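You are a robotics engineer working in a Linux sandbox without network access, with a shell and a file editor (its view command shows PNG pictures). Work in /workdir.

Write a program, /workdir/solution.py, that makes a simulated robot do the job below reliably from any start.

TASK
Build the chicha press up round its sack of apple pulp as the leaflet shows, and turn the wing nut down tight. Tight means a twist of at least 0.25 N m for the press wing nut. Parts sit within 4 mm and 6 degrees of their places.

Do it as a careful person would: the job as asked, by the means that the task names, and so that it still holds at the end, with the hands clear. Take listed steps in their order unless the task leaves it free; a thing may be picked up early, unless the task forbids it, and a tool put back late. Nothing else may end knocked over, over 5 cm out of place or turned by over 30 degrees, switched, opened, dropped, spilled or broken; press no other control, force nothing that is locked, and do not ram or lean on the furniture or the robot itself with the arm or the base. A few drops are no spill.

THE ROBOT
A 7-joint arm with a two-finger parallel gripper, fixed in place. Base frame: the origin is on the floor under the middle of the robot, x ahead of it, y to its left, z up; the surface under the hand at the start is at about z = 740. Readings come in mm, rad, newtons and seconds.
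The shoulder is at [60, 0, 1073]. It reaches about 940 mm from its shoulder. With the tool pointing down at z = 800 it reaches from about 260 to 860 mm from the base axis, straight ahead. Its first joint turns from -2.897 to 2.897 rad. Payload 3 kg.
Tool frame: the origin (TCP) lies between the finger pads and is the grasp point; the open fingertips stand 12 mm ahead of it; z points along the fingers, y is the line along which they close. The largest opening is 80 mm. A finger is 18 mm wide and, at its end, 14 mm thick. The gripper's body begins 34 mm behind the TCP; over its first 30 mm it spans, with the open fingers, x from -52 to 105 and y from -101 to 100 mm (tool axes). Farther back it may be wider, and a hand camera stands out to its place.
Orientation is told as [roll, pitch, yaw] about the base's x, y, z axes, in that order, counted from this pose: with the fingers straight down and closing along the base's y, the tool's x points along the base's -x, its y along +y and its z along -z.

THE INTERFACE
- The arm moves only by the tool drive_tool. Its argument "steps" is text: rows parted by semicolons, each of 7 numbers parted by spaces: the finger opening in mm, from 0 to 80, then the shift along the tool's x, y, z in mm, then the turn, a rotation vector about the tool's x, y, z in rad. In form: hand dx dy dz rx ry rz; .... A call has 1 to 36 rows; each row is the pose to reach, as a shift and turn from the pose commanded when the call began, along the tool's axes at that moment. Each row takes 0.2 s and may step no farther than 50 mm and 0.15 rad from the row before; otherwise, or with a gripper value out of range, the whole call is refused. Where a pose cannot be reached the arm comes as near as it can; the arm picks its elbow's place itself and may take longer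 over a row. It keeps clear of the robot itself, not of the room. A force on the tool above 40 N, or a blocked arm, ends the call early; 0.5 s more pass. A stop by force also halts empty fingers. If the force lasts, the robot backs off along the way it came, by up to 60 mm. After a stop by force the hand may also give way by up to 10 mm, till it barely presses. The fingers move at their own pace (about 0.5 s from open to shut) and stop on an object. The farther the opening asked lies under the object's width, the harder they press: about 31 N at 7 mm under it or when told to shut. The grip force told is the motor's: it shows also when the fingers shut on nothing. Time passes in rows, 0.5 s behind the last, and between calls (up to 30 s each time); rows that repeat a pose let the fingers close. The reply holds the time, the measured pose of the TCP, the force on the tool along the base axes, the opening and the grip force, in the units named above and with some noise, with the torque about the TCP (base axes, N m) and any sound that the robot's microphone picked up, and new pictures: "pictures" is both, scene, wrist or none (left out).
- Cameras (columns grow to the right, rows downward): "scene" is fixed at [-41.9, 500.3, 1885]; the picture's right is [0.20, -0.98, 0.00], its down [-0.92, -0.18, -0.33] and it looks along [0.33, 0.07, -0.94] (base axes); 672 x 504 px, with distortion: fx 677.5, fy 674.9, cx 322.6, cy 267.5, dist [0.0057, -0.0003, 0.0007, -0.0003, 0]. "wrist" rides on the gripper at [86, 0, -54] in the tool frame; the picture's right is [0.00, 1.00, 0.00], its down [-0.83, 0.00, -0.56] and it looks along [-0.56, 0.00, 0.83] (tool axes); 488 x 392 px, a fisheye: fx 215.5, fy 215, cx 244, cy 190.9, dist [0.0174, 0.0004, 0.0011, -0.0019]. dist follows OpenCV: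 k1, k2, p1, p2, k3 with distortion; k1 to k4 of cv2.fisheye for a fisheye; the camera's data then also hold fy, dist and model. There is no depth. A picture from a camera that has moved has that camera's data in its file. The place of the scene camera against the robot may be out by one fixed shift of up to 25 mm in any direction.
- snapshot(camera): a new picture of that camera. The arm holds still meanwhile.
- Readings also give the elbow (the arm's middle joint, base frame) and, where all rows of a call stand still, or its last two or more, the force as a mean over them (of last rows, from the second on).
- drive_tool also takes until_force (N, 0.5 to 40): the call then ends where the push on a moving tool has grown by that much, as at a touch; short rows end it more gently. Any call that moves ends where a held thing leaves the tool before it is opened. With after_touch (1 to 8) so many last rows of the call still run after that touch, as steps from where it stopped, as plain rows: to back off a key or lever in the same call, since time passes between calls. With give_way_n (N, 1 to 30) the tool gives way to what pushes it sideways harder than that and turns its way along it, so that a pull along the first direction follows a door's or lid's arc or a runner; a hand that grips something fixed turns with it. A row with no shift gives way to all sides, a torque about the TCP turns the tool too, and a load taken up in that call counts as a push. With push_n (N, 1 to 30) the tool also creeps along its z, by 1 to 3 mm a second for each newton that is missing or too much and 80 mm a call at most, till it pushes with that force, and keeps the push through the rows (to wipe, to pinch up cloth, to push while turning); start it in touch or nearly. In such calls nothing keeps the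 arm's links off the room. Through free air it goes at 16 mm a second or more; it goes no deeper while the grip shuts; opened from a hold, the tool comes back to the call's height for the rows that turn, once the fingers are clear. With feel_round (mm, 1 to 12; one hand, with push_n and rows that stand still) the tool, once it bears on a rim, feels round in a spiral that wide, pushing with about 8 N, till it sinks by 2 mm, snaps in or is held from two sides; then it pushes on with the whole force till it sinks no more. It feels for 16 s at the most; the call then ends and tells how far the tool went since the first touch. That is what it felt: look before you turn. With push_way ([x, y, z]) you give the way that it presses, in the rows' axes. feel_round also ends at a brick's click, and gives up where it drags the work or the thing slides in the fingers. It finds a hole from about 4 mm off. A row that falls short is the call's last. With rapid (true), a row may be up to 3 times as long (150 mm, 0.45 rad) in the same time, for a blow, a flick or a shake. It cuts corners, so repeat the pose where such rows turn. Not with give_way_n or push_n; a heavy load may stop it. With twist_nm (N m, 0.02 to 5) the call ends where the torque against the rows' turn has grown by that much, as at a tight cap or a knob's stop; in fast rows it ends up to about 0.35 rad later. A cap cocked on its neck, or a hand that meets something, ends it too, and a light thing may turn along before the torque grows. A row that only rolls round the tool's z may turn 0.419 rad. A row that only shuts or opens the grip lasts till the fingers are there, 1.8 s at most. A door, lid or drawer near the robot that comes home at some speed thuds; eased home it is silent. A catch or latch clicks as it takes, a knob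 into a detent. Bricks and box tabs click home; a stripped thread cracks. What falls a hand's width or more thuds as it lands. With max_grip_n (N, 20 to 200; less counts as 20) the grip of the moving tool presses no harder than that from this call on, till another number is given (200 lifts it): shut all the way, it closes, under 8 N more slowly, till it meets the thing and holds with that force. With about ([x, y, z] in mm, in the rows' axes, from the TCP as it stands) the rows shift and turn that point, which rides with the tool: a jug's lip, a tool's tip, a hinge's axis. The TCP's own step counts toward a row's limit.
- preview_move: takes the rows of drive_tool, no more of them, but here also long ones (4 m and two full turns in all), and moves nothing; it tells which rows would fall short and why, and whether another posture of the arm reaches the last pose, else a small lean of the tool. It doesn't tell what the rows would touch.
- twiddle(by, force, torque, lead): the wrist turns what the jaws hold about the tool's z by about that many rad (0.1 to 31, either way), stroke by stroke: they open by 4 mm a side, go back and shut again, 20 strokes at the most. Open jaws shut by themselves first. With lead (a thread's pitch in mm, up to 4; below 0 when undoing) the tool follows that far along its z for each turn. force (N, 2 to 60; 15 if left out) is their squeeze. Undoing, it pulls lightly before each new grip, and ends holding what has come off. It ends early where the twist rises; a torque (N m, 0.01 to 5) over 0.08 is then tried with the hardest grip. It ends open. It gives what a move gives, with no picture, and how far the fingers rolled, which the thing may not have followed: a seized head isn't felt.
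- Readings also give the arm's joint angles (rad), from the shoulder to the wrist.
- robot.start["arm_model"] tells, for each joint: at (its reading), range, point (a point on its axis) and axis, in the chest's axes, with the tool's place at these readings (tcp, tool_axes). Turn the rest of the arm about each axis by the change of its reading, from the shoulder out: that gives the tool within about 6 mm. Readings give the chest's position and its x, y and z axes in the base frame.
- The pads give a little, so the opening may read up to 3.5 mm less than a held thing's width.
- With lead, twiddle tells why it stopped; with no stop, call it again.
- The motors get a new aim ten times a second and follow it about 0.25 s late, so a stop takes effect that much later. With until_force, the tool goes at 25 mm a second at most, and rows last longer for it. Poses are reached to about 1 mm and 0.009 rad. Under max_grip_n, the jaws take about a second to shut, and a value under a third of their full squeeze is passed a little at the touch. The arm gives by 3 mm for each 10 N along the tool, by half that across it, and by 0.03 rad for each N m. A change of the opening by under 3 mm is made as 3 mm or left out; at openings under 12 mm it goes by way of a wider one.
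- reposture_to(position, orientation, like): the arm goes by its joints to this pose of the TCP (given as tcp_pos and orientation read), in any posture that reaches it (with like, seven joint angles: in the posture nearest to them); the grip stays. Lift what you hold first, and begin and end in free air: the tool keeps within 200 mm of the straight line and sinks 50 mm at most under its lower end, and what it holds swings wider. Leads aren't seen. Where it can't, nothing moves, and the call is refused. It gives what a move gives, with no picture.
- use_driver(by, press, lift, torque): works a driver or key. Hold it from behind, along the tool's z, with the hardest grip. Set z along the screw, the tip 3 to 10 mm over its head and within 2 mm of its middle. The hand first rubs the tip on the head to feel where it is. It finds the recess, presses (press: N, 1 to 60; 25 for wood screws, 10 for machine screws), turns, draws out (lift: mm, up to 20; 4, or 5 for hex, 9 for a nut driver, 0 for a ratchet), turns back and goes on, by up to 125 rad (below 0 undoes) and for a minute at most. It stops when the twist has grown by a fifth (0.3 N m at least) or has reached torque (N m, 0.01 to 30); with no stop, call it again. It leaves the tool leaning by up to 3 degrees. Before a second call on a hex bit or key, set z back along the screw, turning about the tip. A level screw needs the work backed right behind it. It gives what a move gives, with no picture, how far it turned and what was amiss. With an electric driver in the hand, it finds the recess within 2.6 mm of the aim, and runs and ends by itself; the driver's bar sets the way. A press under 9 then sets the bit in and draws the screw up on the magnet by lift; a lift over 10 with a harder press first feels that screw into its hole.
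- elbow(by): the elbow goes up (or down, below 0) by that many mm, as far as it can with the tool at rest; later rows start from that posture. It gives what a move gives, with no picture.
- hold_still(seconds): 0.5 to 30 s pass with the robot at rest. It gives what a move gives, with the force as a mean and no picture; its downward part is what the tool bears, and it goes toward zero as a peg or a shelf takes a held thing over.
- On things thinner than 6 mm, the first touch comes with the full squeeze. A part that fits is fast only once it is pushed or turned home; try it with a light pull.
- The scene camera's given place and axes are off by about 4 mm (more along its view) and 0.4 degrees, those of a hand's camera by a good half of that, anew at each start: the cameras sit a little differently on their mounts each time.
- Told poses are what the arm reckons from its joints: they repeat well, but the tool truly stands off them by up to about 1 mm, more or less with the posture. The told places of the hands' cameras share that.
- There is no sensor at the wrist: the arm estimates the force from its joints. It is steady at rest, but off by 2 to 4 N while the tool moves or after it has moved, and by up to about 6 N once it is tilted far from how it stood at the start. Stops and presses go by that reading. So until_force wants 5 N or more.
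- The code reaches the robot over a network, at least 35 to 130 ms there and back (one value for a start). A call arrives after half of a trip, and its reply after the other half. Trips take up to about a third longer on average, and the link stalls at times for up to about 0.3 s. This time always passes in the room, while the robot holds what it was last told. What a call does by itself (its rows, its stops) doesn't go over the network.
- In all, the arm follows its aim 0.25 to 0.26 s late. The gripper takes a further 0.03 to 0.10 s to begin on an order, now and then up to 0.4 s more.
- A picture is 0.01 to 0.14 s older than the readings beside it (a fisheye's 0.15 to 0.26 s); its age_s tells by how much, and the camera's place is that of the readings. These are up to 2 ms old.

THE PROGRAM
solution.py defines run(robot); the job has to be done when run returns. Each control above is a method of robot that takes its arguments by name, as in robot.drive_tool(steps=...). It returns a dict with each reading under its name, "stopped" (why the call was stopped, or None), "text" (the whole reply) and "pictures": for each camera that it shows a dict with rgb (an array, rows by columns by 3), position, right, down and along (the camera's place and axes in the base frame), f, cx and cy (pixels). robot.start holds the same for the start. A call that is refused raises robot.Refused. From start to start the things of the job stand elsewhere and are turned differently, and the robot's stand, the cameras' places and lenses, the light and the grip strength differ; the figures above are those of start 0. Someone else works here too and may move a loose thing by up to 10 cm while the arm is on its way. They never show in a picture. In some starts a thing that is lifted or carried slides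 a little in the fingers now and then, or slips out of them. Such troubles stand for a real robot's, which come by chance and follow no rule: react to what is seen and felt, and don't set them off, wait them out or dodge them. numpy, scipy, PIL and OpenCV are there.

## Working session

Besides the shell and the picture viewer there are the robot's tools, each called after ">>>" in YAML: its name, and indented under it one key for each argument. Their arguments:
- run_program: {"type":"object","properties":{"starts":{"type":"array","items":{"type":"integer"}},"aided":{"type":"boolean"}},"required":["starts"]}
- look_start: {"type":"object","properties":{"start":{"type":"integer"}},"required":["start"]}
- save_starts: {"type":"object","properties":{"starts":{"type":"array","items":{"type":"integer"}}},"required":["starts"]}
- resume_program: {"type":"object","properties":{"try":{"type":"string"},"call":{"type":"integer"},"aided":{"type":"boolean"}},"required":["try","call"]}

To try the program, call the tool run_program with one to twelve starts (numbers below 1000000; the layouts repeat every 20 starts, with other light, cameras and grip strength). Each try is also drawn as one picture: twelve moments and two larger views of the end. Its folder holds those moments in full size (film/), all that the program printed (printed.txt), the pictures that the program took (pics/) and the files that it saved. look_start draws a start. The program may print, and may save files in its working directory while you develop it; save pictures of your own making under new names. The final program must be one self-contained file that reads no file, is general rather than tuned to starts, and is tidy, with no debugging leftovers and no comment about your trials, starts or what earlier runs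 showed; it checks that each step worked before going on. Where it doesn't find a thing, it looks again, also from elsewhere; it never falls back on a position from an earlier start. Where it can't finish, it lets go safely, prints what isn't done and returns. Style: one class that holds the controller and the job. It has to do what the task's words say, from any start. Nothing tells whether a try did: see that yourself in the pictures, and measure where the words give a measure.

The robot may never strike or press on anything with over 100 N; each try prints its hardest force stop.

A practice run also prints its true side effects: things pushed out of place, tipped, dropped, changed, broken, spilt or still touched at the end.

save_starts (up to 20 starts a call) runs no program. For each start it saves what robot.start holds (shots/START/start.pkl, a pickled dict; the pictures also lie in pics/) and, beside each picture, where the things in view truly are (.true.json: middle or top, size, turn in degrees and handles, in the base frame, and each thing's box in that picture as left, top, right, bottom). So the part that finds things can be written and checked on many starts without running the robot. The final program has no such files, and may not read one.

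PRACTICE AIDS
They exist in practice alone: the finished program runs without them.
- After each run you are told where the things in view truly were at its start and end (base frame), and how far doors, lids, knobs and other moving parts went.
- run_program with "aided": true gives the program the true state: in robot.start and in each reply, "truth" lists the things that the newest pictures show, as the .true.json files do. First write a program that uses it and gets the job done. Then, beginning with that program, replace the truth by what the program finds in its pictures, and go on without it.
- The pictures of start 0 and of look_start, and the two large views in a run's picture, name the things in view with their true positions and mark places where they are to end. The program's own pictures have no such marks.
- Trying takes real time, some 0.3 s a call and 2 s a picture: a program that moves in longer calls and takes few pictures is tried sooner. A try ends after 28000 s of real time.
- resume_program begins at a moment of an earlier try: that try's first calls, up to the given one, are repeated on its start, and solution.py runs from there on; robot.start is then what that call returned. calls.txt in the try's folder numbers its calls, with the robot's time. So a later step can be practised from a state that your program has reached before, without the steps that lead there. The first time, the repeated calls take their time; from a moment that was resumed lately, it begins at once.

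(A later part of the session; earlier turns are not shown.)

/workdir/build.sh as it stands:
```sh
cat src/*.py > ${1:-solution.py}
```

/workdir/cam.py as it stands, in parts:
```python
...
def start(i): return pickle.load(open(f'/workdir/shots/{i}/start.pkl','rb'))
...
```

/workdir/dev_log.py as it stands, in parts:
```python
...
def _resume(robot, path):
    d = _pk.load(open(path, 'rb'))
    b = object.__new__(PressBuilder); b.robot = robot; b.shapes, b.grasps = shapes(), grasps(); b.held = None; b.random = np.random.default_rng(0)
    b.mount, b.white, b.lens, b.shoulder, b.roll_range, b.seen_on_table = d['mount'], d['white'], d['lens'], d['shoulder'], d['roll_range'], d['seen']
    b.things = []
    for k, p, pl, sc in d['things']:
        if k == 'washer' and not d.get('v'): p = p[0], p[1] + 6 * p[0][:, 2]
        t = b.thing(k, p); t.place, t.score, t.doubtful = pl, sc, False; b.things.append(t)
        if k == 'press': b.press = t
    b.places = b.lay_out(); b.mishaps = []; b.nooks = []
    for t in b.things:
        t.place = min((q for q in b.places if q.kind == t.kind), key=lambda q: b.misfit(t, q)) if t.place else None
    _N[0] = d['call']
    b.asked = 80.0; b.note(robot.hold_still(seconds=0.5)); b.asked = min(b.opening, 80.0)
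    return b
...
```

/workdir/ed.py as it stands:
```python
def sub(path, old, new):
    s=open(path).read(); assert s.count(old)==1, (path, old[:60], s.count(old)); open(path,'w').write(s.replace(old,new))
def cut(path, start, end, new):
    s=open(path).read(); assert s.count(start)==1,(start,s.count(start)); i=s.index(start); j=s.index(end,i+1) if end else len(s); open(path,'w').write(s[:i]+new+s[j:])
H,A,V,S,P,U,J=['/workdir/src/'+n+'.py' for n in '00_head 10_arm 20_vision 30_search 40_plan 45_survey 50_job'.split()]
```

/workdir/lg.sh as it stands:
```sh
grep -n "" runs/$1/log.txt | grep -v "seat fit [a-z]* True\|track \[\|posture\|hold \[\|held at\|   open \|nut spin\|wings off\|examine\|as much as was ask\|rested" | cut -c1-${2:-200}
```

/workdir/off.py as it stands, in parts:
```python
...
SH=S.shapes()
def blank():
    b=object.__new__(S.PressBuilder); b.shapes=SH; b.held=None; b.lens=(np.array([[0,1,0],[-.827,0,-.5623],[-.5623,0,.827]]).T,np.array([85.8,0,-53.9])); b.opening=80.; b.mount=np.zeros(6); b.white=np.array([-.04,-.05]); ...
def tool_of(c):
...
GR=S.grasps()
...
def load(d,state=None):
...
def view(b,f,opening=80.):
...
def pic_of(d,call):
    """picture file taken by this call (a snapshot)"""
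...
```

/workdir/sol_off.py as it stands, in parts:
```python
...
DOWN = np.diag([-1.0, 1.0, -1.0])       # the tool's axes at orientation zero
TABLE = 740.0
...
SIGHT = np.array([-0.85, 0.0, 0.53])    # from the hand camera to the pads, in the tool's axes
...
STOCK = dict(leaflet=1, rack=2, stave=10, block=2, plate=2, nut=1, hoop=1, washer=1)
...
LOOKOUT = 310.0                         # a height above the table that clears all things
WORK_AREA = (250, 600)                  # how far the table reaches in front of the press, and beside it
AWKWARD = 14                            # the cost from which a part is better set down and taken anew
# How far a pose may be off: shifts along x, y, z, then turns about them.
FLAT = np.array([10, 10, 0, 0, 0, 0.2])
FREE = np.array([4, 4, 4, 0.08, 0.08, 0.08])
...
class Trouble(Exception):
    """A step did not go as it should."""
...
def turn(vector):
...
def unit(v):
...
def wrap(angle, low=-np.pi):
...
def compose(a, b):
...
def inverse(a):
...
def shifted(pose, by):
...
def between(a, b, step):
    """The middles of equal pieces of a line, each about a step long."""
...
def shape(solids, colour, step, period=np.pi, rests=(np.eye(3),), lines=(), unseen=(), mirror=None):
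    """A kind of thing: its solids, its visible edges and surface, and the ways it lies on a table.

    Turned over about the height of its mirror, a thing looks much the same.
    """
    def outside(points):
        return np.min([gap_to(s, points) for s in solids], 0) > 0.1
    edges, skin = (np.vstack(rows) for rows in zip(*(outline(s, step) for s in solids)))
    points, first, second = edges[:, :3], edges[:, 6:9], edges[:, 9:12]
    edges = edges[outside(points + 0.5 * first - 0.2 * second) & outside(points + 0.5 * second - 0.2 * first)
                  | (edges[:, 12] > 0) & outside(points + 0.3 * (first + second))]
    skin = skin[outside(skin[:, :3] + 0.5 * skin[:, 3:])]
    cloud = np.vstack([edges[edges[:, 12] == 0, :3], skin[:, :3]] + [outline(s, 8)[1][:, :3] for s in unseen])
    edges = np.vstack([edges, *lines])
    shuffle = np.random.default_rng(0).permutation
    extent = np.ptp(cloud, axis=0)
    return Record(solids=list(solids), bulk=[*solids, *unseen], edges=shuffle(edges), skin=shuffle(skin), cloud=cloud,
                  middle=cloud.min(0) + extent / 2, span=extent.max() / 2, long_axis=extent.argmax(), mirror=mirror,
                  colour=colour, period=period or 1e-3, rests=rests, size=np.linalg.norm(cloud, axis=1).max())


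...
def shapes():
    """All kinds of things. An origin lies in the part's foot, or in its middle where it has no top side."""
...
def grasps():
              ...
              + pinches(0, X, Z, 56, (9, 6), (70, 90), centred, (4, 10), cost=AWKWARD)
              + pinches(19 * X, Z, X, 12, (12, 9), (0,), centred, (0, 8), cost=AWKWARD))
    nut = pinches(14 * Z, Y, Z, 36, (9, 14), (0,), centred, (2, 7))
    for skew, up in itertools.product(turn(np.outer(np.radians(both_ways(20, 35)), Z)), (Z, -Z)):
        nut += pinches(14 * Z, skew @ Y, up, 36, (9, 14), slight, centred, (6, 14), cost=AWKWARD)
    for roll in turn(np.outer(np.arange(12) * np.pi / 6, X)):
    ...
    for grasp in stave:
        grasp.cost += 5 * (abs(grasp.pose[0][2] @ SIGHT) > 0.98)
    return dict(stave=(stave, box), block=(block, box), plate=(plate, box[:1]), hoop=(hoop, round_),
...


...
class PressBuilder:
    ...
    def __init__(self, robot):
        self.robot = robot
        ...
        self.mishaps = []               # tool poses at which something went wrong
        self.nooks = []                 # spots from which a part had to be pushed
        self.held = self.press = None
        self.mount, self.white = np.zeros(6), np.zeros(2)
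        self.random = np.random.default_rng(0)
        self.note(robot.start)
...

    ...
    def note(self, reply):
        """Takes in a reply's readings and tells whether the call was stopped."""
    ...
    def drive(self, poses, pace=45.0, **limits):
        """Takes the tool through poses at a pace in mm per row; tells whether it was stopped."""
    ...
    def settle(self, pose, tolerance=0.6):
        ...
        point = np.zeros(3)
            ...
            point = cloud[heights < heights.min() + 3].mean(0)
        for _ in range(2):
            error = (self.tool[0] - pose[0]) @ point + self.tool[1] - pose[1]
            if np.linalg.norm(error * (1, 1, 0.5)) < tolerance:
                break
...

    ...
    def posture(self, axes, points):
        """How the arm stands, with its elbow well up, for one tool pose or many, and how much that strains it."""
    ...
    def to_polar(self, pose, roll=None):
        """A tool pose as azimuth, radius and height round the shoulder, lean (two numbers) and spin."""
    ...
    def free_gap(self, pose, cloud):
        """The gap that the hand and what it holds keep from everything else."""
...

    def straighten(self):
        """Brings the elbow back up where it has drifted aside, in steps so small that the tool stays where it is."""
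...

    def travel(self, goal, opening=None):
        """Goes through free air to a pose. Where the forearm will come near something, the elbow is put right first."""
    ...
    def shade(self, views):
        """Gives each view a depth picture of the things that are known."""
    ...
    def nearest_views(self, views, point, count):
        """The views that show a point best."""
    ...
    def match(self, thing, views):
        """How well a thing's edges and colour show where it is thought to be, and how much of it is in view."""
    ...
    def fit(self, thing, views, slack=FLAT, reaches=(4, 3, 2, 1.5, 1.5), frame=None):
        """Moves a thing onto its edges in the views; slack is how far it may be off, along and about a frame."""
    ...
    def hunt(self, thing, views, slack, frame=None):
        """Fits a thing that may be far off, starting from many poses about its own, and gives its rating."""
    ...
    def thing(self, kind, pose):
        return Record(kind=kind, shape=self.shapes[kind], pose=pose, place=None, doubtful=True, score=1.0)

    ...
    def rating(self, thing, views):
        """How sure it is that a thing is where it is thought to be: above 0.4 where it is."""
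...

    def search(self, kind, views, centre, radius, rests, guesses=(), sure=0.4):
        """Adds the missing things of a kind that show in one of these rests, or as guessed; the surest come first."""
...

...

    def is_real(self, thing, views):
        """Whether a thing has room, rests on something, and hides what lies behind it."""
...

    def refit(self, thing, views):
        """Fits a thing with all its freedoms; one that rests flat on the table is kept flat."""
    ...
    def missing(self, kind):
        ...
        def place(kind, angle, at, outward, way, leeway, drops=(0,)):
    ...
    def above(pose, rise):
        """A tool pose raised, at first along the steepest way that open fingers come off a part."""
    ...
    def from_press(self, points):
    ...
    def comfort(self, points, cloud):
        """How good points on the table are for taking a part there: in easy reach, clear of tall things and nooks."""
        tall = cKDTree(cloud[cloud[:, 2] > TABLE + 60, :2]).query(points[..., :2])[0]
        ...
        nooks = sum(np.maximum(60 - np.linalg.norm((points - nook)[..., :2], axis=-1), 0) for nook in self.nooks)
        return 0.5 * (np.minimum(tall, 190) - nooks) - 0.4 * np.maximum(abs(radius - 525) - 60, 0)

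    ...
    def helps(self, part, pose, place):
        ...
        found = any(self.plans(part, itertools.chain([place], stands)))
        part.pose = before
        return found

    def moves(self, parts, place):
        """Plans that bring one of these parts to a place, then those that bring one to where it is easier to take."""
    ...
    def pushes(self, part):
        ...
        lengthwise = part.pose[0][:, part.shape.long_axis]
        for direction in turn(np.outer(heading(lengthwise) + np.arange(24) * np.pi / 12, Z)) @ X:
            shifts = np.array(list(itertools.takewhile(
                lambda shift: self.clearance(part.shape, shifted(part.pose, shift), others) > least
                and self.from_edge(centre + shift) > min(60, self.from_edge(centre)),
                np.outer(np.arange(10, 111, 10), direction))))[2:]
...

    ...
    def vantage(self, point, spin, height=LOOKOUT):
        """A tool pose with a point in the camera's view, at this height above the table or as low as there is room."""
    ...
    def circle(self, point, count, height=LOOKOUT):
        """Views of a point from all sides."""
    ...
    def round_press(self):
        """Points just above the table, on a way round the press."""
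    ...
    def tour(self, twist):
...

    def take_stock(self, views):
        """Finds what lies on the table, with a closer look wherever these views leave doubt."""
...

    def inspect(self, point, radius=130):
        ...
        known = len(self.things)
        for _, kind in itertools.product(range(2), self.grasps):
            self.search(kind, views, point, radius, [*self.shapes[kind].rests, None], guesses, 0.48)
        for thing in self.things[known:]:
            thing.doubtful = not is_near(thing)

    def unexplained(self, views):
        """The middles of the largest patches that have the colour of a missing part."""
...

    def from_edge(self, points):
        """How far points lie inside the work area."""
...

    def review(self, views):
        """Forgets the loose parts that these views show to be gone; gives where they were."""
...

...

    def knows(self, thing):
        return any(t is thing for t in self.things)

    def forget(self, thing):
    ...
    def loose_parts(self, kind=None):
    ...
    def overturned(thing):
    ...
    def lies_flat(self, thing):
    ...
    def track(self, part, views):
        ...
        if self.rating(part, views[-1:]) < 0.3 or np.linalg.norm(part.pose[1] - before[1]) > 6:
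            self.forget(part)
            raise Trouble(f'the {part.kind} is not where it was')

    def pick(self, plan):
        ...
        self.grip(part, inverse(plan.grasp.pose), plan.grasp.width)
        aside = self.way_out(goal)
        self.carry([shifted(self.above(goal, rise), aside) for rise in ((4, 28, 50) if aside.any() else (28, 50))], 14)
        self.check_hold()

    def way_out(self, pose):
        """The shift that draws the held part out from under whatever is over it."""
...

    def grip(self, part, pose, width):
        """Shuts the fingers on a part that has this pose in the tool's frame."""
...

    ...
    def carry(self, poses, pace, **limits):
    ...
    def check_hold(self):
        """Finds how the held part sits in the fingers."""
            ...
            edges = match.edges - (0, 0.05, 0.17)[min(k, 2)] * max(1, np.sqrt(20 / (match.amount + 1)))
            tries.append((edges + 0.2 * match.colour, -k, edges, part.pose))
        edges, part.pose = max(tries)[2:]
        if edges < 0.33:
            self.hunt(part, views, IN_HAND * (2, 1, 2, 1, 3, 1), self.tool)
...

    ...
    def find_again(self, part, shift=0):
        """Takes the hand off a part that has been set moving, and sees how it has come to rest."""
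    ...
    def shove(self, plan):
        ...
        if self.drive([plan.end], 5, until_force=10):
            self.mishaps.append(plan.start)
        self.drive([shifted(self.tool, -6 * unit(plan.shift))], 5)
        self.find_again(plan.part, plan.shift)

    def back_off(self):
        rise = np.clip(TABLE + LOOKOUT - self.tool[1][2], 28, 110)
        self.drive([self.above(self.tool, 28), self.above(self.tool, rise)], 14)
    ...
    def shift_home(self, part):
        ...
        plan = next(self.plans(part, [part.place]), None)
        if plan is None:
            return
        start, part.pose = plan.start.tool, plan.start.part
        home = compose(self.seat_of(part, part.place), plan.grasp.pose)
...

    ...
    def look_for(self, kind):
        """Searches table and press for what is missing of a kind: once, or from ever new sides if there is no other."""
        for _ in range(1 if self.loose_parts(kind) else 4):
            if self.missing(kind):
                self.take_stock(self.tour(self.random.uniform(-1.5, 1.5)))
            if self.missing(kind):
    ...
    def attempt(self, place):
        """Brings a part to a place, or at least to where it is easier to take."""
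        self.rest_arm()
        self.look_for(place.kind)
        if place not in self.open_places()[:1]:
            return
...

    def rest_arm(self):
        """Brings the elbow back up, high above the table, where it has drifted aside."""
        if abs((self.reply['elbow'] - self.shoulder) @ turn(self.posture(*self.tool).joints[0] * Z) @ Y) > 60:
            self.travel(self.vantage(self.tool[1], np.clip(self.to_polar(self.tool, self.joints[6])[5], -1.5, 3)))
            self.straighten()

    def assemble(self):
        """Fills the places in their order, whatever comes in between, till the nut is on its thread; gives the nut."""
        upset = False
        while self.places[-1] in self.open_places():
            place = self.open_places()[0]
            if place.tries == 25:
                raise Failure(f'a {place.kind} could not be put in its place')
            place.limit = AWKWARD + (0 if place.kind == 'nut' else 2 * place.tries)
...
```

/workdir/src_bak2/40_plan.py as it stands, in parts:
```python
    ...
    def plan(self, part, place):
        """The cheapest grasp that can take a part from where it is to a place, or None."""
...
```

```bash
cd /workdir && bash lg.sh 031_start129 200 | grep -v "  nut \|   put True\|seated, calls\|centre .* 1 off\|survey press\|straight\|torque grew" | head -50; echo; bash lg.sh 031_start120 170 | grep -v "  nut \|   put True\|seated, calls\|centre .* 1 off\|survey press\|straight\|torque grew\|inspect\|-> missing" | sed -n 1,90p
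```

```text
4:press [ 320.1 -530.   740. ] 90.0 mount [ 2.4  0.6 -0.7] call 33
5: inspect [ 376.4 -401.   762.9] before: missing stave:1 | low []
6:   -> missing  | low [('stave', 0.78, array([ 354., -404.,  785.]))] call 46
7:scanned, missing  | low [('stave', 0.78, array([ 354., -404.,  785.]))] call 46 cpu 54
8:PICK stave [ 443.1 -456.3  797.5]  cost 1.1 w32 open 45 tilt 8/8 drop 0 call 46 t 112.3 cpu 56
20:PICK stave [ 464.1 -531.1  797.5]  cost 5.6 w32 open 45 tilt 15/15 drop 13 call 69 t 159.0 cpu 62
31:PICK stave [ 436.1 -660.2  797.5]  cost 5.1 w32 open 45 tilt 8/8 drop 13 call 88 t 192.8 cpu 66
43:PICK stave [ 439.  -352.4  797.5]  cost 5.1 w32 open 45 tilt 8/8 drop 13 call 109 t 226.9 cpu 71
54:PICK stave [ 373.8 -309.   797.5]  cost 5.1 w32 open 45 tilt 8/8 drop 13 call 132 t 272.0 cpu 76
57:     call 142 drive_tool stopped in row 4: the held thing left the tool; the commanded pose is  [] F [-0.4, 1.5, -0.7]
58:  !! pick the stave did not get through (stopped in row 4: the held thing left the tool; the commanded pose is now the measured one) | call 142
59:RECOVER held True 0.0 at [ 374.1 -307.5  905.9] call 142
60: inspect [ 374.1 -307.5  770. ] before: missing stave:1 | low [('stave', 0.78, array([ 354., -404.,  785.]))]
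61:   -> missing  | low [('stave', 0.78, array([ 354., -404.,  785.])), ('stave', 0.8, array([ 363., -313.,  753.]))] call 151
62:PICK stave [ 555.3 -339.2  797.5]  cost 5.1 w32 open 45 tilt 8/8 drop 13 call 151 t 312.3 cpu 86
65:     call 162 drive_tool stopped in row 4: the held thing left the tool; the commanded pose is  [] F [0.4, 0.4, -0.1]
66:  !! pick the stave did not get through (stopped in row 4: the held thing left the tool; the commanded pose is now the measured one) | call 162
67:RECOVER held True 0.0 at [ 555.3 -337.9  906. ] call 162
68:     call 163 drive_tool None ['heard: thud, thud'] F [0.5, -0.3, 1.1]
69: inspect [ 555.3 -337.9  770. ] before: missing stave:1 | low [('stave', 0.78, array([ 354., -404.,  785.])), ('stave', 0.8, array([ 363., -313.,  753.]))]
71:   -> missing stave:1 | low [('stave', 0.78, array([ 354., -404.,  785.])), ('stave', 0.8, array([ 363., -313.,  753.]))] call 171
72:   UNKNOWN stave (array([ 779., -534.,   26.]), 'press frame', array([  -3.8, -458.9, -714. ]), -101.0, 90)
79: inspect [ 513.2 -435.4  778. ] before: missing stave:1 | low [('stave', 0.78, array([ 354., -404.,  785.])), ('stave', 0.8, array([ 363., -313.,  753.]))]
80:   -> missing stave:1 | low [('stave', 0.78, array([ 354., -404.,  785.])), ('stave', 0.8, array([ 363., -313.,  753.]))] call 209
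81:   UNKNOWN stave (array([ 779., -534.,   26.]), 'press frame', array([  -3.8, -458.9, -714. ]), -101.0, 90)
82: inspect [ 391.6 -372.9  765.3] before: missing stave:1 | low [('stave', 0.78, array([ 354., -404.,  785.])), ('stave', 0.8, array([ 363., -313.,  753.]))]
83:   -> missing stave:1 | low [('stave', 0.8, array([ 363., -313.,  753.])), ('stave', 0.81, array([ 356., -408.,  784.]))] call 221
84:   UNKNOWN stave (array([ 779., -534.,   26.]), 'press frame', array([  -3.8, -458.9, -714. ]), -101.0, 90)
85: inspect [ 495.  -557.7  768. ] before: missing stave:1 | low [('stave', 0.8, array([ 363., -313.,  753.])), ('stave', 0.81, array([ 356., -408.,  784.]))]
89:   -> missing stave:1 | low [('stave', 0.8, array([ 363., -313.,  753.])), ('stave', 0.81, array([ 356., -408.,  784.]))] call 236
90:   UNKNOWN stave (array([ 779., -534.,   26.]), 'press frame', array([  -3.8, -458.9, -714. ]), -101.0, 90)
91: inspect [-109.9 -649.9  770. ] before: missing stave:1 | low [('stave', 0.8, array([ 363., -313.,  753.])), ('stave', 0.81, array([ 356., -408.,  784.]))]
92:   -> missing stave:1 | low [('stave', 0.8, array([ 363., -313.,  753.])), ('stave', 0.81, array([ 356., -408.,  784.]))] call 244
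93:   UNKNOWN stave (array([ 779., -534.,   26.]), 'press frame', array([  -3.8, -458.9, -714. ]), -101.0, 90)
94: inspect [ 550.1 -650.1  770. ] before: missing stave:1 | low [('stave', 0.8, array([ 363., -313.,  753.])), ('stave', 0.81, array([ 356., -408.,  784.]))]
96:   -> missing stave:1 | low [('stave', 0.8, array([ 363., -313.,  753.])), ('stave', 0.81, array([ 356., -408.,  784.]))] call 252
97:   UNKNOWN stave (array([ 779., -534.,   26.]), 'press frame', array([  -3.8, -458.9, -714. ]), -101.0, 90)
98: inspect [ 550.2 -380.1  770. ] before: missing stave:1 | low [('stave', 0.8, array([ 363., -313.,  753.])), ('stave', 0.81, array([ 356., -408.,  784.]))]
100:   -> missing stave:1 | low [('stave', 0.8, array([ 363., -313.,  753.])), ('stave', 0.81, array([ 356., -408.,  784.]))] call 260
101:   UNKNOWN stave (array([ 779., -534.,   26.]), 'press frame', array([  -3.8, -458.9, -714. ]), -101.0, 90)
102:scanned, missing stave:1 | low [('stave', 0.8, array([ 363., -313.,  753.])), ('stave', 0.81, array([ 356., -408.,  784.]))] call 260 cpu 134
111:   -> press: open 13 missing stave:1 | low [('stave', 0.8, array([ 363., -313.,  753.])), ('stave', 0.81, array([ 356., -408.,  784.]))] call 270
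112:   UNKNOWN stave (array([ 779., -534.,   26.]), 'press frame', array([  -3.8, -458.9, -714. ]), -101.0, 90)
113:PICK stave [ 640.3 -682.4  797.5]  cost 10.4 w11 open 24 tilt 45/45 drop 0 call 270 t 589.2 cpu 144
129: inspect [ 518.9 -424.4  777.2] before: missing stave:1 | low [('stave', 0.8, array([ 363., -313.,  753.])), ('stave', 0.81, array([ 356., -408.,  784.]))]
131:   -> missing stave:1 | low [('stave', 0.8, array([ 363., -313.,  753.])), ('stave', 0.81, array([ 356., -408.,  784.]))] call 317
132:   UNKNOWN stave (array([ 779., -534.,   26.]), 'press frame', array([  -3.8, -458.9, -714. ]), -101.0, 90)
133: inspect [ 364.1 -359.   759.2] before: missing stave:1 | low [('stave', 0.8, array([ 363., -313.,  753.])), ('stave', 0.81, array([ 356., -408.,  784.]))]
135:   -> missing stave:1 | low [('stave', 0.69, array([ 364., -312.,  754.])), ('stave', 0.81, array([ 355., -408.,  784.]))] call 332
136:   UNKNOWN stave (array([ 779., -534.,   26.]), 'press frame', array([  -3.8, -458.9, -714. ]), -101.0, 90)

1:press [325.2 495.1 740. ] -134.8 mount [-1.7  3.2 -4.1] call 33
4:   UNKNOWN stave (array([205., 477., 797.]), 'press frame', array([ 97.5, -72.5,  57. ]), -48.0, 0)
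5:   UNKNOWN washer (array([188., 418., 746.]), 'press frame', array([151.4, -43. ,   6. ]), 127.0, 0)
8:scanned, missing  | low [('stave', 0.83, array([173., 428., 759.]))] call 54 cpu 61
9:PICK stave [204.8 476.4 797.5]  cost 0.3 w32 open 45 tilt 8/8 drop 0 call 54 t 134.5 cpu 62
21:PICK stave [433.  579.7 797.5]  cost 5.6 w32 open 45 tilt 15/15 drop 13 call 77 t 183.9 cpu 68
32:PICK stave [402.5 653.7 797.5]  cost 5.2 w32 open 45 tilt 8/8 drop 13 call 96 t 217.3 cpu 74
35:     call 106 drive_tool stopped in row 5: the held thing left the tool; the commanded pose is  [] F [-0.3, -1.4, -0.7]
36:  !! pick the stave did not get through (stopped in row 5: the held thing left the tool; the commanded pose is now the measured one) | call 106
37:RECOVER held True 0.0 at [404.1 653.4 906.4] call 106
42:PICK stave [403.7 652.5 797.5]  cost 5.2 w32 open 45 tilt 8/8 drop 13 call 123 t 262.6 cpu 81
54:PICK stave [368.9 690.  797.5]  cost 5.1 w32 open 45 tilt 8/8 drop 13 call 144 t 303.2 cpu 87
60:     call 157 drive_tool stopped in row 5: the held thing left the tool; the commanded pose is  [] F [-0.5, 0.0, -0.9]
61:  !! travel the arm did not get to its goal (stopped in row 5: the held thing left the tool; the commanded pose is now the measured one) | call 157
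62:  !! put the arm did not get to its goal (stopped in row 5: the held thing left the tool; the commanded pose is now the measured one) | call 157
63:RECOVER held True 0.0 at [391.4 628.3 919.4] call 157
69:   -> press: open 14 missing  | low [('stave', 0.83, array([173., 428., 759.])), ('stave', 0.78, array([328., 613., 749.]))] call 168
70:   UNKNOWN stave (array([276., 763., 745.]), 'press frame', array([-155.4, -223.7,    5. ]), -134.0, 90)
76:PICK stave [167.1 356.3 797.5]  cost 5.1 w32 open 45 tilt 8/8 drop 13 call 183 t 379.3 cpu 105
81:     call 195 drive_tool stopped in row 29: the held thing left the tool; the commanded pose is ['heard: thud'] F [0.4, -1.1, -1.7]
82:  !! travel the arm did not get to its goal (stopped in row 29: the held thing left the tool; the commanded pose is now the measured one) | call 195
83:  !! put the arm did not get to its goal (stopped in row 29: the held thing left the tool; the commanded pose is now the measured one) | call 195
84:RECOVER held True 0.0 at [397.  583.8 955.1] call 195
92:   -> press: open 14 missing  | low [('stave', 0.83, array([173., 428., 759.])), ('stave', 0.78, array([328., 613., 749.]))] call 206
97:PICK stave [225.5 759.6 797.5]  cost 5.1 w32 open 45 tilt 8/8 drop 13 call 222 t 463.5 cpu 117
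108:PICK stave [272.1 800.8 797.5]  cost 6.1 w32 open 45 tilt 22/22 drop 13 call 243 t 503.6 cpu 122
119:PICK stave [157.  839.1 797.5]  cost 7.5 w11 open 24 tilt 45/45 drop 0 call 262 t 541.6 cpu 124
122:     call 269 drive_tool stopped in row 4: the held thing left the tool; the commanded pose is  [] F [-1.3, -0.3, -1.6]
123:  !! pick the stave did not get through (stopped in row 4: the held thing left the tool; the commanded pose is now the measured one) | call 269
124:RECOVER held True 0.0 at [153.1 832.7 904.5] call 269
127:PICK stave [158.5 759.9 773. ]  cost 16.3 w32 open 45 tilt 45/45 drop 12 call 278 t 574.7 cpu 134
133:  !! travel the arm does not follow its path | call 298
134:  !! put the arm does not follow its path | call 298
135:RECOVER held True 31.0 at [163.8 643.6 906.4] call 298
136:  set aside call 299
147:PICK stave [525.2 355.1 797.5]  cost 5.1 w32 open 45 tilt 8/8 drop 13 call 319 t 670.9 cpu 141
158:PICK stave [172.6 427.7 759.3] park cost 5.4 w32 open 45 tilt 45/45 drop 0 call 339 t 709.9 cpu 151
167:PICK stave [525.2 355.1 797.5]  cost 5.1 w32 open 45 tilt 8/8 drop 13 call 357 t 750.6 cpu 157
178:SHOVE stave [328.  613.1 748.8] [-103.5  -37.3    0. ] tilt 27 cost 8.2 call 376 cpu 217
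180:     call 385 drive_tool stopped in row 4: the force on the tool passed its limit at 40 N (the  [] F [-1.9, 1.0, 0.2]
182:     call 386 drive_tool stopped in row 2: the force on the tool passed its limit at 40 N (the  [] F [-2.4, -1.8, -2.4]
183:  !! travel the arm did not get to its goal (stopped in row 2: the force on the tool passed its limit at 40 N (the readings are from after the stop); the commanded po
185:SHOVE stave [229.5 577.8 745.5] [-72.  -83.2   0. ] tilt 21 cost 5.3 call 396 cpu 257
190:SHOVE stave [211.9 558.2 745.5] [-56.8 -94.2   0. ] tilt 17 cost 3.8 call 414 cpu 295
195:SHOVE stave [215.  564.3 745.5] [-56.8 -94.2   0. ] tilt 20 cost 5.6 call 435 cpu 339
201:SHOVE stave [212.6 562.3 745.5] [-61.7 -91.1   0. ] tilt 15 cost 5.2 call 457 cpu 374
207:SHOVE stave [204.5 557.  745.5] [-79.5 -76.1   0. ] tilt 32 cost 2.2 call 480 cpu 403
212:SHOVE stave [187.7 560.6 745.5] [-84.7 -70.2   0. ] tilt 18 cost 1.3 call 495 cpu 478
218:SHOVE stave [185.3 557.5 745.5] [-92.7 -59.2   0. ] tilt 13 cost 7.6 call 514 cpu 503
232:SHOVE stave [173.4 540.  745.5] [81.7 73.6  0. ] tilt 32 cost 0.3 call 545 cpu 523
237:SHOVE stave [254.2 605.6 745.5] [78.5 77.1  0. ] tilt 27 cost 1.4 call 565 cpu 556
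244:SHOVE stave [261.5 611.8 745.5] [71.6 69.8  0. ] tilt 28 cost 4.6 call 586 cpu 589
252:SHOVE stave [293.3 641.6 745.5] [43.4 41.4  0. ] tilt 17 cost 4.3 call 612 cpu 634
257:PICK stave [331.1 680.5 745.5] park cost 0.1 w32 open 45 tilt 0/0 drop 0 call 632 t 1611.5 cpu 639
261:     call 643 drive_tool stopped in row 5: the held thing left the tool; the commanded pose is  [] F [-0.3, -0.3, -1.2]
262:  !! pick the stave did not get through (stopped in row 5: the held thing left the tool; the commanded pose is now the measured one) | call 643
263:RECOVER held True 0.0 at [363.8 699.3 796.7] call 643
268:PICK stave [333.  681.2 745.5] park cost 0.1 w32 open 45 tilt 0/0 drop 0 call 658 t 1658.5 cpu 644
279:PICK stave [525.2 355.1 745.5]  cost 21.2 w32 open 45 tilt 45/45 drop 15 call 679 t 1696.5 cpu 646
292:SHOVE stave [504.  576.2 745.5] [ 45.1 -53.5   0. ] tilt 12 cost 3.0 call 700 cpu 667
299:PICK stave [547.6 524.4 745.5] park cost 0.1 w32 open 45 tilt 0/0 drop 0 call 722 t 1788.3 cpu 672
309:PICK stave [525.2 355.1 745.5] park cost 11.7 w32 open 45 tilt 30/60 drop 0 call 739 t 1816.4 cpu 676
318:PICK stave [525.2 355.1 797.5]  cost 5.1 w32 open 45 tilt 8/8 drop 13 call 756 t 1850.8 cpu 679
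321:     call 763 drive_tool stopped in row 5: the held thing left the tool; the commanded pose is  [] F [-0.5, -1.8, -0.1]
322:  !! pick the stave did not get through (stopped in row 5: the held thing left the tool; the commanded pose is now the measured one) | call 763
323:RECOVER held True 0.0 at [524.5 355.6 906. ] call 763
326:PICK stave [568.8 407.3 745.5] park cost 11.5 w32 open 45 tilt 30/60 drop 0 call 773 t 1885.3 cpu 686
336:PICK stave [525.2 355.1 797.5]  cost 5.1 w32 open 45 tilt 8/8 drop 13 call 792 t 1920.5 cpu 689
341:     call 801 drive_tool stopped in row 5: the held thing left the tool; the commanded pose is  [] F [2.1, -1.5, -1.2]
342:  !! travel the arm did not get to its goal (stopped in row 5: the held thing left the tool; the commanded pose is now the measured one) | call 801
343:  !! put the arm did not get to its goal (stopped in row 5: the held thing left the tool; the commanded pose is now the measured one) | call 801
344:RECOVER held True 0.0 at [441.  382.7 931.3] call 801
355:   -> press: open 9 missing  | low [('stave', 0.83, array([458., 459., 747.]))] call 813
358:PICK stave [458.1 458.7 746.8] park cost 3.7 w32 open 45 tilt 2/0 drop 0 call 825 t 1983.0 cpu 700
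361:   way out [15.  0.  0.]
368:PICK stave [525.2 355.1 745.5] park cost 11.7 w32 open 45 tilt 30/60 drop 0 call 843 t 2010.2 cpu 704
377:PICK stave [525.2 355.1 797.5]  cost 5.1 w32 open 45 tilt 8/8 drop 13 call 863 t 2048.2 cpu 709
388:SHOVE stave [274.5 763.8 745.5] [ 35.9 -60.1   0. ] tilt 32 cost 2.6 call 881 cpu 725
394:SHOVE stave [308.9 707.  745.5] [-28.8   8.2   0. ] tilt 8 cost 0.5 call 904 cpu 745
401:PICK stave [300.  703.7 745.5] park cost 2.1 w32 open 45 tilt 0/0 drop 0 call 922 t 2189.9 cpu 749
411:PICK stave [525.2 355.1 745.5]  cost 15.9 w32 open 45 tilt 45/45 drop 15 call 943 t 2225.6 cpu 751
421:   seat fit stave False [ 0.  -0.5 -3.4] [-0.6 -0.6  0.2] edges 0.73 
436:   -> press: open 7 missing  | low [] call 974
438:PICK hoop [692.9 358.6 749.5]  cost 5.9 w18 open 31 tilt 40/40 drop 1 call 974 t 2277.7 cpu 757
452:   -> press: open 6 missing  | low [] call 1002
454:PICK plate [392.4 190.5 755.5]  cost 4.4 w18 open 31 tilt 4/4 drop 0 call 1002 t 2332.8 cpu 765
474:   -> press: open 5 missing  | low [] call 1028
476:PICK plate [300.1 341.2 755.5] park cost 0.5 w14 open 27 tilt 0/0 drop 0 call 1028 t 2380.3 cpu 771
485:PICK plate [585.2 315.1 755.5]  cost 4.4 w18 open 31 tilt 4/4 drop 0 call 1044 t 2409.8 cpu 774
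488:     call 1052 drive_tool stopped in row 4: the held thing left the tool; the commanded pose is  [] F [-0.2, -1.3, -2.7]
```

```bash
cd /workdir && export OMP_NUM_THREADS=1 OPENBLAS_NUM_THREADS=1 && python t59.py
```

```text
(array([[ 0.7 ,  0.01,  0.71],
       [ 0.  , -1.  ,  0.01],
       [ 0.71, -0.  , -0.7 ]]), array([-35.29,   0.82,  52.77])) -0.9767915519258593
283 namespace(edges=np.float64(0.19061659317191476), colour=np.float64(0.99999974955368), amount=np.float64(9.0))
   fit namespace(edges=np.float64(0.6925118272621005), colour=np.float64(0.9999997495372509), amount=np.float64(8.0)) [-1.81 -0.31 -0.68]
287 namespace(edges=np.float64(0.4332074772161014), colour=np.float64(0.9999997495536801), amount=np.float64(9.0))
   fit namespace(edges=np.float64(0.3435915089747915), colour=np.float64(0.9999997495939639), amount=np.float64(9.0)) [-1.21  0.22  0.16]
289 namespace(edges=np.float64(0.18737012299767422), colour=np.float64(0.9999997495536801), amount=np.float64(9.0))
   fit namespace(edges=np.float64(0.1573550160529261), colour=np.float64(0.9999997495504014), amount=np.float64(8.0)) [ 0.44 -0.14  0.25]
   swung namespace(edges=np.float64(0.4972935943658054), colour=np.float64(0.9999997491528924), amount=np.float64(11.0)) [-0.81 -5.3  -0.29]
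   swung namespace(edges=np.float64(0.49793054212609955), colour=np.float64(0.9999997496290828), amount=np.float64(11.0)) [-0.8  -2.83 -0.33]
   swung namespace(edges=np.float64(0.5282702878991109), colour=np.float64(0.999999747904319), amount=np.float64(11.0)) [-0.81 -8.96 -0.39]
   swung namespace(edges=np.float64(0.3681279908376367), colour=np.float64(0.9999997480729295), amount=np.float64(8.0)) [ 1.29 -8.25 -0.37]
293 namespace(edges=np.float64(0.4274939451552376), colour=np.float64(0.9999997495536802), amount=np.float64(9.0))
   fit namespace(edges=np.float64(0.39999073493424253), colour=np.float64(0.9999997495661858), amount=np.float64(8.0)) [-1.14 -0.29 -0.1 ]
```

```bash
cd /workdir && export OMP_NUM_THREADS=1 OPENBLAS_NUM_THREADS=1 && cat > t60.py <<'E'
from off import *
d='031_start135'
b=load(d,'0273'); b.things=[]
for kind in ('stave','block','plate','washer','nut','hoop'):
    rows={}
    for g in GR[kind][0]:
        v=rows.get(('v',g.width)) or view(b,pic_of(d,283),g.width-0.8); rows[('v',g.width)]=v
        part=b.thing(kind,compose(v.tool,inverse(g.pose)))
        a=b.match(part,[v]).amount
        lean=round(np.degrees(np.arctan2(g.pose[0][2,0],-g.pose[0][2,2])))
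        rows.setdefault((g.width,lean,round(abs(g.pose[0][2]@SIGHT),2)),[]).append(round(a))
    print(kind,len(SH[kind].edges),(SH[kind].edges[:,12]==0).sum())
    for k in sorted(k for k in rows if k[0]!='v'):
        if kind=='stave' or min(rows[k])<20: print('  ',k,min(rows[k]),max(rows[k]))
E
python t60.py
```

```text
stave 104 104
   (11, -90, np.float64(0.85)) 18 26
   (11, -75, np.float64(0.68)) 18 35
   (11, -60, np.float64(0.47)) 20 35
   (11, -45, np.float64(0.23)) 21 34
   (11, -30, np.float64(0.03)) 21 33
   (11, -15, np.float64(0.29)) 18 31
   (11, 0, np.float64(0.53)) 15 25
   (11, 15, np.float64(0.73)) 11 20
   (11, 30, np.float64(0.88)) 6 12
   (11, 45, np.float64(0.98)) 2 8
   (11, 60, np.float64(1.0)) 4 11
   (11, 75, np.float64(0.96)) 3 17
   (11, 90, np.float64(0.85)) 3 17
   (32, -90, np.float64(0.85)) 26 35
   (32, -75, np.float64(0.68)) 24 40
   (32, -60, np.float64(0.47)) 25 40
   (32, -45, np.float64(0.23)) 23 39
   (32, -30, np.float64(0.03)) 21 39
   (32, -22, np.float64(0.17)) 19 37
   (32, -15, np.float64(0.29)) 18 35
   (32, -8, np.float64(0.41)) 16 33
   (32, 0, np.float64(0.53)) 15 30
   (32, 8, np.float64(0.64)) 13 28
   (32, 15, np.float64(0.73)) 11 25
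   (32, 22, np.float64(0.81)) 10 22
   (32, 30, np.float64(0.88)) 10 19
   (32, 45, np.float64(0.98)) 8 12
   (32, 60, np.float64(1.0)) 8 15
   (32, 75, np.float64(0.96)) 13 24
   (32, 90, np.float64(0.85)) 10 27
block 104 104
   (22, -90, np.float64(0.85)) 8 30
   (22, -75, np.float64(0.68)) 8 25
   (22, -60, np.float64(0.47)) 10 19
   (22, -45, np.float64(0.23)) 10 18
   (22, -30, np.float64(0.03)) 17 27
   (22, 0, np.float64(0.53)) 14 31
   (22, 15, np.float64(0.73)) 8 30
   (22, 30, np.float64(0.88)) 7 30
   (22, 45, np.float64(0.98)) 5 32
   (22, 60, np.float64(1.0)) 4 32
   (22, 75, np.float64(0.96)) 4 30
   (22, 90, np.float64(0.85)) 4 28
   (45, 0, np.float64(0.0)) 6 39
   (45, 180, np.float64(0.0)) 6 37
plate 208 208
   (12, -180, np.float64(0.0)) 10 55
   (12, 180, np.float64(0.0)) 0 63
   (14, -45, np.float64(0.23)) 16 18
   (54, -60, np.float64(0.47)) 11 39
   (54, -48, np.float64(0.28)) 12 33
   (54, -35, np.float64(0.05)) 17 36
   (54, 132, np.float64(0.28)) 17 35
washer 114 114
   (12, 0, np.float64(0.0)) 11 14
nut 582 134
   (13, -160, np.float64(0.0)) 12 61
   (13, -160, np.float64(0.39)) 16 66
   (13, -160, np.float64(0.68)) 16 67
   (13, -160, np.float64(0.79)) 16 64
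   (13, -145, np.float64(0.0)) 12 61
   (13, -145, np.float64(0.46)) 16 70
   (13, -145, np.float64(0.8)) 16 69
   (13, -145, np.float64(0.92)) 17 70
   (13, -132, np.float64(0.0)) 12 57
   (13, -132, np.float64(0.49)) 12 69
   (13, -132, np.float64(0.85)) 12 61
   (13, -132, np.float64(0.99)) 12 63
   (13, -120, np.float64(0.0)) 9 57
   (13, -120, np.float64(0.5)) 11 69
   (13, -120, np.float64(0.87)) 12 63
   (13, -120, np.float64(1.0)) 12 68
   (13, -60, np.float64(0.0)) 4 15
   (13, -60, np.float64(0.24)) 6 22
   (13, -60, np.float64(0.41)) 6 30
   (13, -60, np.float64(0.47)) 11 31
   (13, -48, np.float64(0.0)) 12 17
   (13, -48, np.float64(0.14)) 10 16
   (13, -48, np.float64(0.24)) 8 20
   (13, -35, np.float64(0.0)) 7 11
   (13, -35, np.float64(0.03)) 10 13
   (13, -35, np.float64(0.05)) 10 16
   (13, -20, np.float64(0.0)) 11 39
   (13, -20, np.float64(0.1)) 15 43
   (13, 0, np.float64(0.0)) 12 49
   (13, 0, np.float64(0.27)) 15 62
   (13, 0, np.float64(0.46)) 17 69
   (13, 0, np.float64(0.53)) 18 68
   (13, 20, np.float64(0.0)) 12 59
   (13, 20, np.float64(0.39)) 13 71
   (13, 20, np.float64(0.68)) 12 80
   (13, 20, np.float64(0.79)) 12 74
   (13, 35, np.float64(0.0)) 15 59
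   (13, 35, np.float64(0.46)) 12 77
   (13, 35, np.float64(0.8)) 10 82
   (13, 35, np.float64(0.92)) 11 80
   (13, 48, np.float64(0.0)) 12 56
   (13, 48, np.float64(0.49)) 9 74
   (13, 48, np.float64(0.85)) 7 72
   (13, 48, np.float64(0.99)) 7 71
   (13, 60, np.float64(0.0)) 12 57
   (13, 60, np.float64(0.5)) 10 73
   (13, 60, np.float64(0.87)) 9 70
   (13, 60, np.float64(1.0)) 8 76
   (13, 120, np.float64(0.0)) 5 15
   (13, 120, np.float64(0.24)) 7 20
   (13, 120, np.float64(0.41)) 9 34
   (13, 120, np.float64(0.47)) 8 37
   (13, 132, np.float64(0.0)) 11 17
   (13, 132, np.float64(0.14)) 9 14
   (13, 132, np.float64(0.24)) 8 16
   (13, 132, np.float64(0.28)) 11 23
   (13, 145, np.float64(0.0)) 8 10
   (13, 145, np.float64(0.03)) 7 11
   (13, 145, np.float64(0.05)) 7 10
   (13, 160, np.float64(0.0)) 12 36
   (13, 160, np.float64(0.1)) 13 34
   (13, 160, np.float64(0.18)) 17 34
   (13, 180, np.float64(0.0)) 12 12
   (13, 180, np.float64(0.26)) 12 55
   (13, 180, np.float64(0.27)) 12 12
   (13, 180, np.float64(0.46)) 14 60
   (13, 180, np.float64(0.53)) 16 60
   (36, 135, np.float64(0.23)) 19 45
hoop 309 309
   (18, -40, np.float64(0.14)) 12 21
   (19, -180, np.float64(0.0)) 11 23
   (19, 0, np.float64(0.0)) 10 24
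   (19, 180, np.float64(0.0)) 10 24
```

```bash
cd /workdir && cat > e_fix.py <<'E'
from ed import *
# grasps
sub(H, "grasp.cost += 5 * (abs(grasp.pose[0][2] @ SIGHT) > 0.98)", "grasp.cost += 5 * (abs(grasp.pose[0][2] @ SIGHT) > (0.98 if grasp.width > 20 else 0.95))")
sub(A, """        self.nooks = []                 # spots from which a part had to be pushed
""", """        self.nooks = []                 # spots from which a part had to be pushed
        self.jams = []                  # spots and directions in which a part would not be pushed
        self.phantoms = []              # parts that were not there when the hand came for them
""")
cut(A, "    def straighten(self):", "    def travel(self", '''    def reposture(self, pose, joints):
        """Goes by the joints to a pose, in the posture nearest to this one."""
        angles = Rotation.from_matrix(pose[0] @ DOWN).as_euler('xyz')
        self.note(self.robot.reposture_to(position=pose[1].tolist(), orientation=angles.tolist(), like=joints.tolist()))

    def straighten(self):
        """Brings the elbow back up where it has drifted aside, in steps so small that the tool stays where it is."""
        pose, joints = self.tool, self.posture(*self.tool).joints
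        joints[6] = wrap(joints[6], self.joints[6] - np.pi)
        if abs(joints[6] - self.joints[6]) > 0.12:
            with contextlib.suppress(self.robot.Refused):
                for like in np.linspace(self.joints, joints, 2 + int(abs(joints - self.joints).max() / 0.45))[1:]:
                    self.reposture(pose, like)

''')
sub(V, "place=None, doubtful=True, score=1.0)", "place=None, doubtful=False, score=1.0)")
cut(S, "    def search(self", "    def is_real(", '''    def search(self, ways, views, centre, radius, guesses=(), sure=0.4):
        """Adds the missing things that show in one of these ways (kind and rest), or as guessed; the surest first."""
        ways = [(kind, rest) for kind, rest in ways if self.missing(kind)]
        if not ways:
            return
        self.shade(views)
        finds = [thing for kind, rest in ways for thing in self.finds(kind, views, centre, radius, rest)]
        for thing in sorted([*finds, *guesses], key=lambda thing: -thing.score * thing.shape.corners ** 0.25):
            if self.missing(thing.kind) and not self.knows(thing):
                near = self.nearest_views(views, self.middle(thing), 6)
                if thing.score * self.exposure(thing, near) > sure + self.mistrust(thing) and self.is_real(thing, near):
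                    self.things.append(thing)
                    if not self.lies_flat(thing):
                        thing.score = self.hunt(thing, near, FREE)
                    thing.doubtful = thing.score < 0.6 or not self.lies_flat(thing) or self.overturned(thing)

    def mistrust(self, thing):
        """How much surer a find must be where one like it has proved false."""
        return 0.08 * min(2, sum(other.kind == thing.kind and np.linalg.norm(self.middle(other) - self.middle(thing)) < 15
                                 for other in self.phantoms if other is not thing))

    def exposure(self, thing, views):
        """1 where enough of a thing's edges are in view to trust its rating, down to 0 where none are."""
        return min(1, self.match(thing, views).amount / (0.9 * thing.shape.corners))

'''.replace('shape.corners', 'shape.detail'))
sub(H, """                  colour=colour, period=period or 1e-3, rests=rests, size=np.linalg.norm(cloud, axis=1).max())""",
"""                  colour=colour, period=period or 1e-3, rests=rests, size=np.linalg.norm(cloud, axis=1).max(),
                  detail=(edges[:, 12] == 0).sum())""")
cut(U, "    def take_stock(self", "    def unexplained(", '''    def take_stock(self, views, leniency=0.0):
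        """Finds what lies on the table, with a closer look wherever these views leave doubt."""
        self.review(views, self.press.pose[1], np.inf)
        for upright, kind in itertools.product((True, False), STOCK):
            rests = self.shapes[kind].rests[:1] if upright else self.shapes[kind].rests[1:]
            self.search([(kind, rest) for rest in rests], views, self.press.pose[1], 600, sure=0.4 - leniency)
        self.clear_doubts(leniency)
        for point in [*self.unexplained(views), *self.random.permutation(self.round_press())[:3]]:
            if any(self.missing(kind) for kind in self.grasps):
                self.inspect(point, 170, leniency)
        self.seen_on_table += [self.middle(t)[:2] for t in self.things if t.kind != 'leaflet']

    def clear_doubts(self, leniency=0.0):
        for part in self.loose_parts():
            if part.doubtful and self.knows(part):
                self.inspect(self.middle(part), 130, leniency)

    def inspect(self, point, radius, leniency=0.0):
        """Takes a close look at a place, and settles what lies there."""
        def distance(thing):
            return np.linalg.norm((self.middle(thing) - point)[:2])
        views, guesses = self.circle(point, 4, 150), []
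        for rack in self.things:
            if rack.kind == 'rack' and distance(rack) < 160 and self.rating(rack, views) < 0.3:
                self.hunt(rack, views, FLAT)
        for part in [part for part in self.loose_parts() if distance(part) < 65]:
            self.refit(part, views)
            part.score = self.rating(part, views)
            if part.score < 0.65 and self.from_press(self.middle(part)) > 100:
                guesses.append(part)
                self.forget(part)
        self.review(views, point, radius)
        for _ in range(2):
            ways = [(kind, rest) for kind in self.grasps for rest in (*self.shapes[kind].rests, None)]
            self.search(ways, views, point, radius, guesses, 0.48 - leniency)
        for part in self.loose_parts():
            part.doubtful &= distance(part) >= 65

''')
cut(U, "    def review(self", "    def knows(", '''    def review(self, views, point, radius):
        """Forgets the loose parts round a point that these views show to be gone; those farther off are in doubt."""
        for part in self.loose_parts():
            middle = self.middle(part)
            near = [v for v in self.nearest_views(views, middle, 4) if np.linalg.norm(v.position - middle) < 450]
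            if near and self.is_gone(part, near):
                part.doubtful = True
                if np.linalg.norm((middle - point)[:2]) < radius:
                    self.forget(part)

    def is_gone(self, thing, views):
        if self.exposure(thing, views) < 0.17 or self.rating(thing, views) > 0.25:
            return False
        pose = thing.pose
        self.fit(thing, views, FLAT / 2, (6, 4, 3, 2))
        gone, thing.pose = self.rating(thing, views) < 0.25, pose
        return gone

''')
# planner
sub(P, '''        """How good points on the table are for taking a part there: in easy reach, clear of tall things and nooks."""''',
       '''        """How good points on the table are for taking a part: in easy reach, off tall things, nooks and the edge."""''')
sub(P, """        return 0.5 * (np.minimum(tall, 190) - nooks) - 0.4 * np.maximum(abs(radius - 525) - 60, 0)""",
"""        brink = np.maximum(MARGIN - self.from_edge(points), 0)
        return 0.5 * (np.minimum(tall, 190) - nooks - brink) - 0.4 * np.maximum(abs(radius - 525) - 60, 0)""")
sub(H, """AWKWARD = 14 """, """MARGIN = 120                            # parts are best kept so far from the table's edge
AWKWARD = 14 """)
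sub(P, """ * np.pi / 12, Z)) @ X:
            shifts = np""", """ * np.pi / 12, Z)) @ X:
            if sum(np.linalg.norm(at - centre) < 40 and way @ direction > 0.8 for at, way in self.jams) > 1:
                continue
            shifts = np""")
# job
sub(J, """            self.forget(part)
            raise Trouble(f'the {part.kind} is not where it was')""", """            part.pose = before
            self.forget(part)
            self.phantoms.append(part)
            raise Trouble(f'the {part.kind} is not where it was')""")
sub(J, """        aside = self.way_out(goal)
        self.carry([shifted(self.above(goal, rise), aside) for rise in ((4, 28, 50) if aside.any() else (28, 50))], 14)
        self.check_hold()
""", """        self.lift(goal)
        self.check_hold()

    def lift(self, pose):
        \"\"\"Raises the held part from where the tool has gripped it in this pose.\"\"\"
        aside = self.way_out(pose)
        way = [shifted(self.above(pose, rise), aside) for rise in ((4, 28) if aside.any() else (28,))]
        inward = self.way_in(way[-1])
        self.carry([*way, *[shifted(way[-1], inward)] * int(inward.any()), shifted(way[-1], inward + 22 * Z)], 14)
""")
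sub(J, """    def grip(self, part, pose, width):""", '''    def way_in(self, pose):
        """The shift, through free air, that takes the held part away from the table's edge."""
        cloud, centre = self.cloud(), self.middle(self.held.part)

        def is_free(shift):
            way = [shifted(pose, step) for step in (*between(0 * X, shift, 10), shift, shift + 22 * Z)]
            return self.posture(*way[-1]).strain < 3 and all(self.free_gap(step, cloud) > 6 for step in way)
        shifts = [0 * X] + [length * turn(k * np.pi / 6 * Z) @ X for length in (30, 60) for k in range(12)]
        shifts.sort(key=lambda shift: 0.4 * np.linalg.norm(shift) - min(self.from_edge(centre + shift), MARGIN))
        return next(shift for shift in shifts if not shift.any() or is_free(shift))

    def grip(self, part, pose, width):''')
sub(J, """            tries.append((edges + 0.2 * match.colour, -k, edges, part.pose))
        edges, part.pose = max(tries)[2:]
        if edges < 0.33:""", """            if k < 2 or match.amount > 12:
                tries.append((edges + 0.2 * match.colour, -k, edges, match.amount, part.pose))
        edges, amount, part.pose = max(tries)[2:]
        if edges < 0.33 and amount > 12:""")
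sub(J, """            self.mishaps.append(plan.start)
        self.drive([shifted(self.tool, -6 * unit(plan.shift))], 5)
        self.find_again(plan.part, plan.shift)""", """            self.mishaps.append(plan.start)
            self.jams.append((self.middle(plan.part) + self.tool[1] - plan.start[1], unit(plan.shift)))
        shift = self.tool[1] - plan.start[1]
        self.drive([shifted(self.tool, -6 * unit(shift))], 5)
        self.drive([plan.start], 5, until_force=7)
        self.find_again(plan.part, shift)""")
sub(J, """        for _, kind in itertools.product(range(2), self.grasps):
            self.search(kind, views, self.press.pose[1], 140, [None], guesses)
""", """        for _ in range(2):
            self.search([(kind, None) for kind in self.grasps], views, self.press.pose[1], 140, guesses)
""")
sub(J, """        for _ in range(1 if self.loose_parts(kind) else 4):
            if self.missing(kind):
                self.take_stock(self.tour(self.random.uniform(-1.5, 1.5)))""", """        for leniency in (0, 0.03, 0.06, 0.09, 0.12)[:1 if self.loose_parts(kind) else None]:
            if self.missing(kind):
                self.take_stock(self.tour(self.random.uniform(-1.5, 1.5)), leniency)""")
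sub(J, """        self.rest_arm()
        self.look_for(place.kind)
""", """        if abs((self.reply['elbow'] - self.shoulder) @ turn(self.posture(*self.tool).joints[0] * Z) @ Y) > 60:
            self.rest_arm()
        self.clear_doubts()
        self.look_for(place.kind)
""")
sub(J, """        if plan is None:
            raise Trouble(f'the {parts[0].kind} can be neither""", """        if plan is None:
            self.jams.clear()
            raise Trouble(f'the {parts[0].kind} can be neither""")
cut(J, "    def rest_arm(self):", "    def assemble(", '''    def rest_arm(self):
        """Gives the arm its usual posture, high above the table; by its joints where the tool can't lead it there."""
        goal = self.vantage(self.tool[1], np.clip(self.to_polar(self.tool, self.joints[6])[5], -1.5, 3))
        try:
            self.travel(goal)
        except Trouble:
            self.drive([shifted(self.tool, (TABLE + LOOKOUT + 90 - self.tool[1][2]) * Z)], 14)
            if self.tool[1][2] < TABLE + LOOKOUT:
                raise
            self.reposture(shifted(goal, 90 * Z), self.posture(*shifted(goal, 90 * Z)).joints)
        self.straighten()

''')
sub(J, "place.tries == 25", "place.tries == 40")
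E
python e_fix.py && bash build.sh /tmp/s.py && python lint.py /tmp/s.py; awk 'length>120{print FILENAME": "FNR}' src/*.py
sed -i 's/b.nooks=\[\];/b.nooks=[]; b.jams=[]; b.phantoms=[];/' off.py; sed -i 's/b.mishaps = \[\]; b.nooks = \[\]/b.mishaps = []; b.nooks = []; b.jams = []; b.phantoms = []/' dev_log.py; grep -c phantoms off.py dev_log.py
```

```text
src/30_search.py: 213
off.py:1
dev_log.py:1
```

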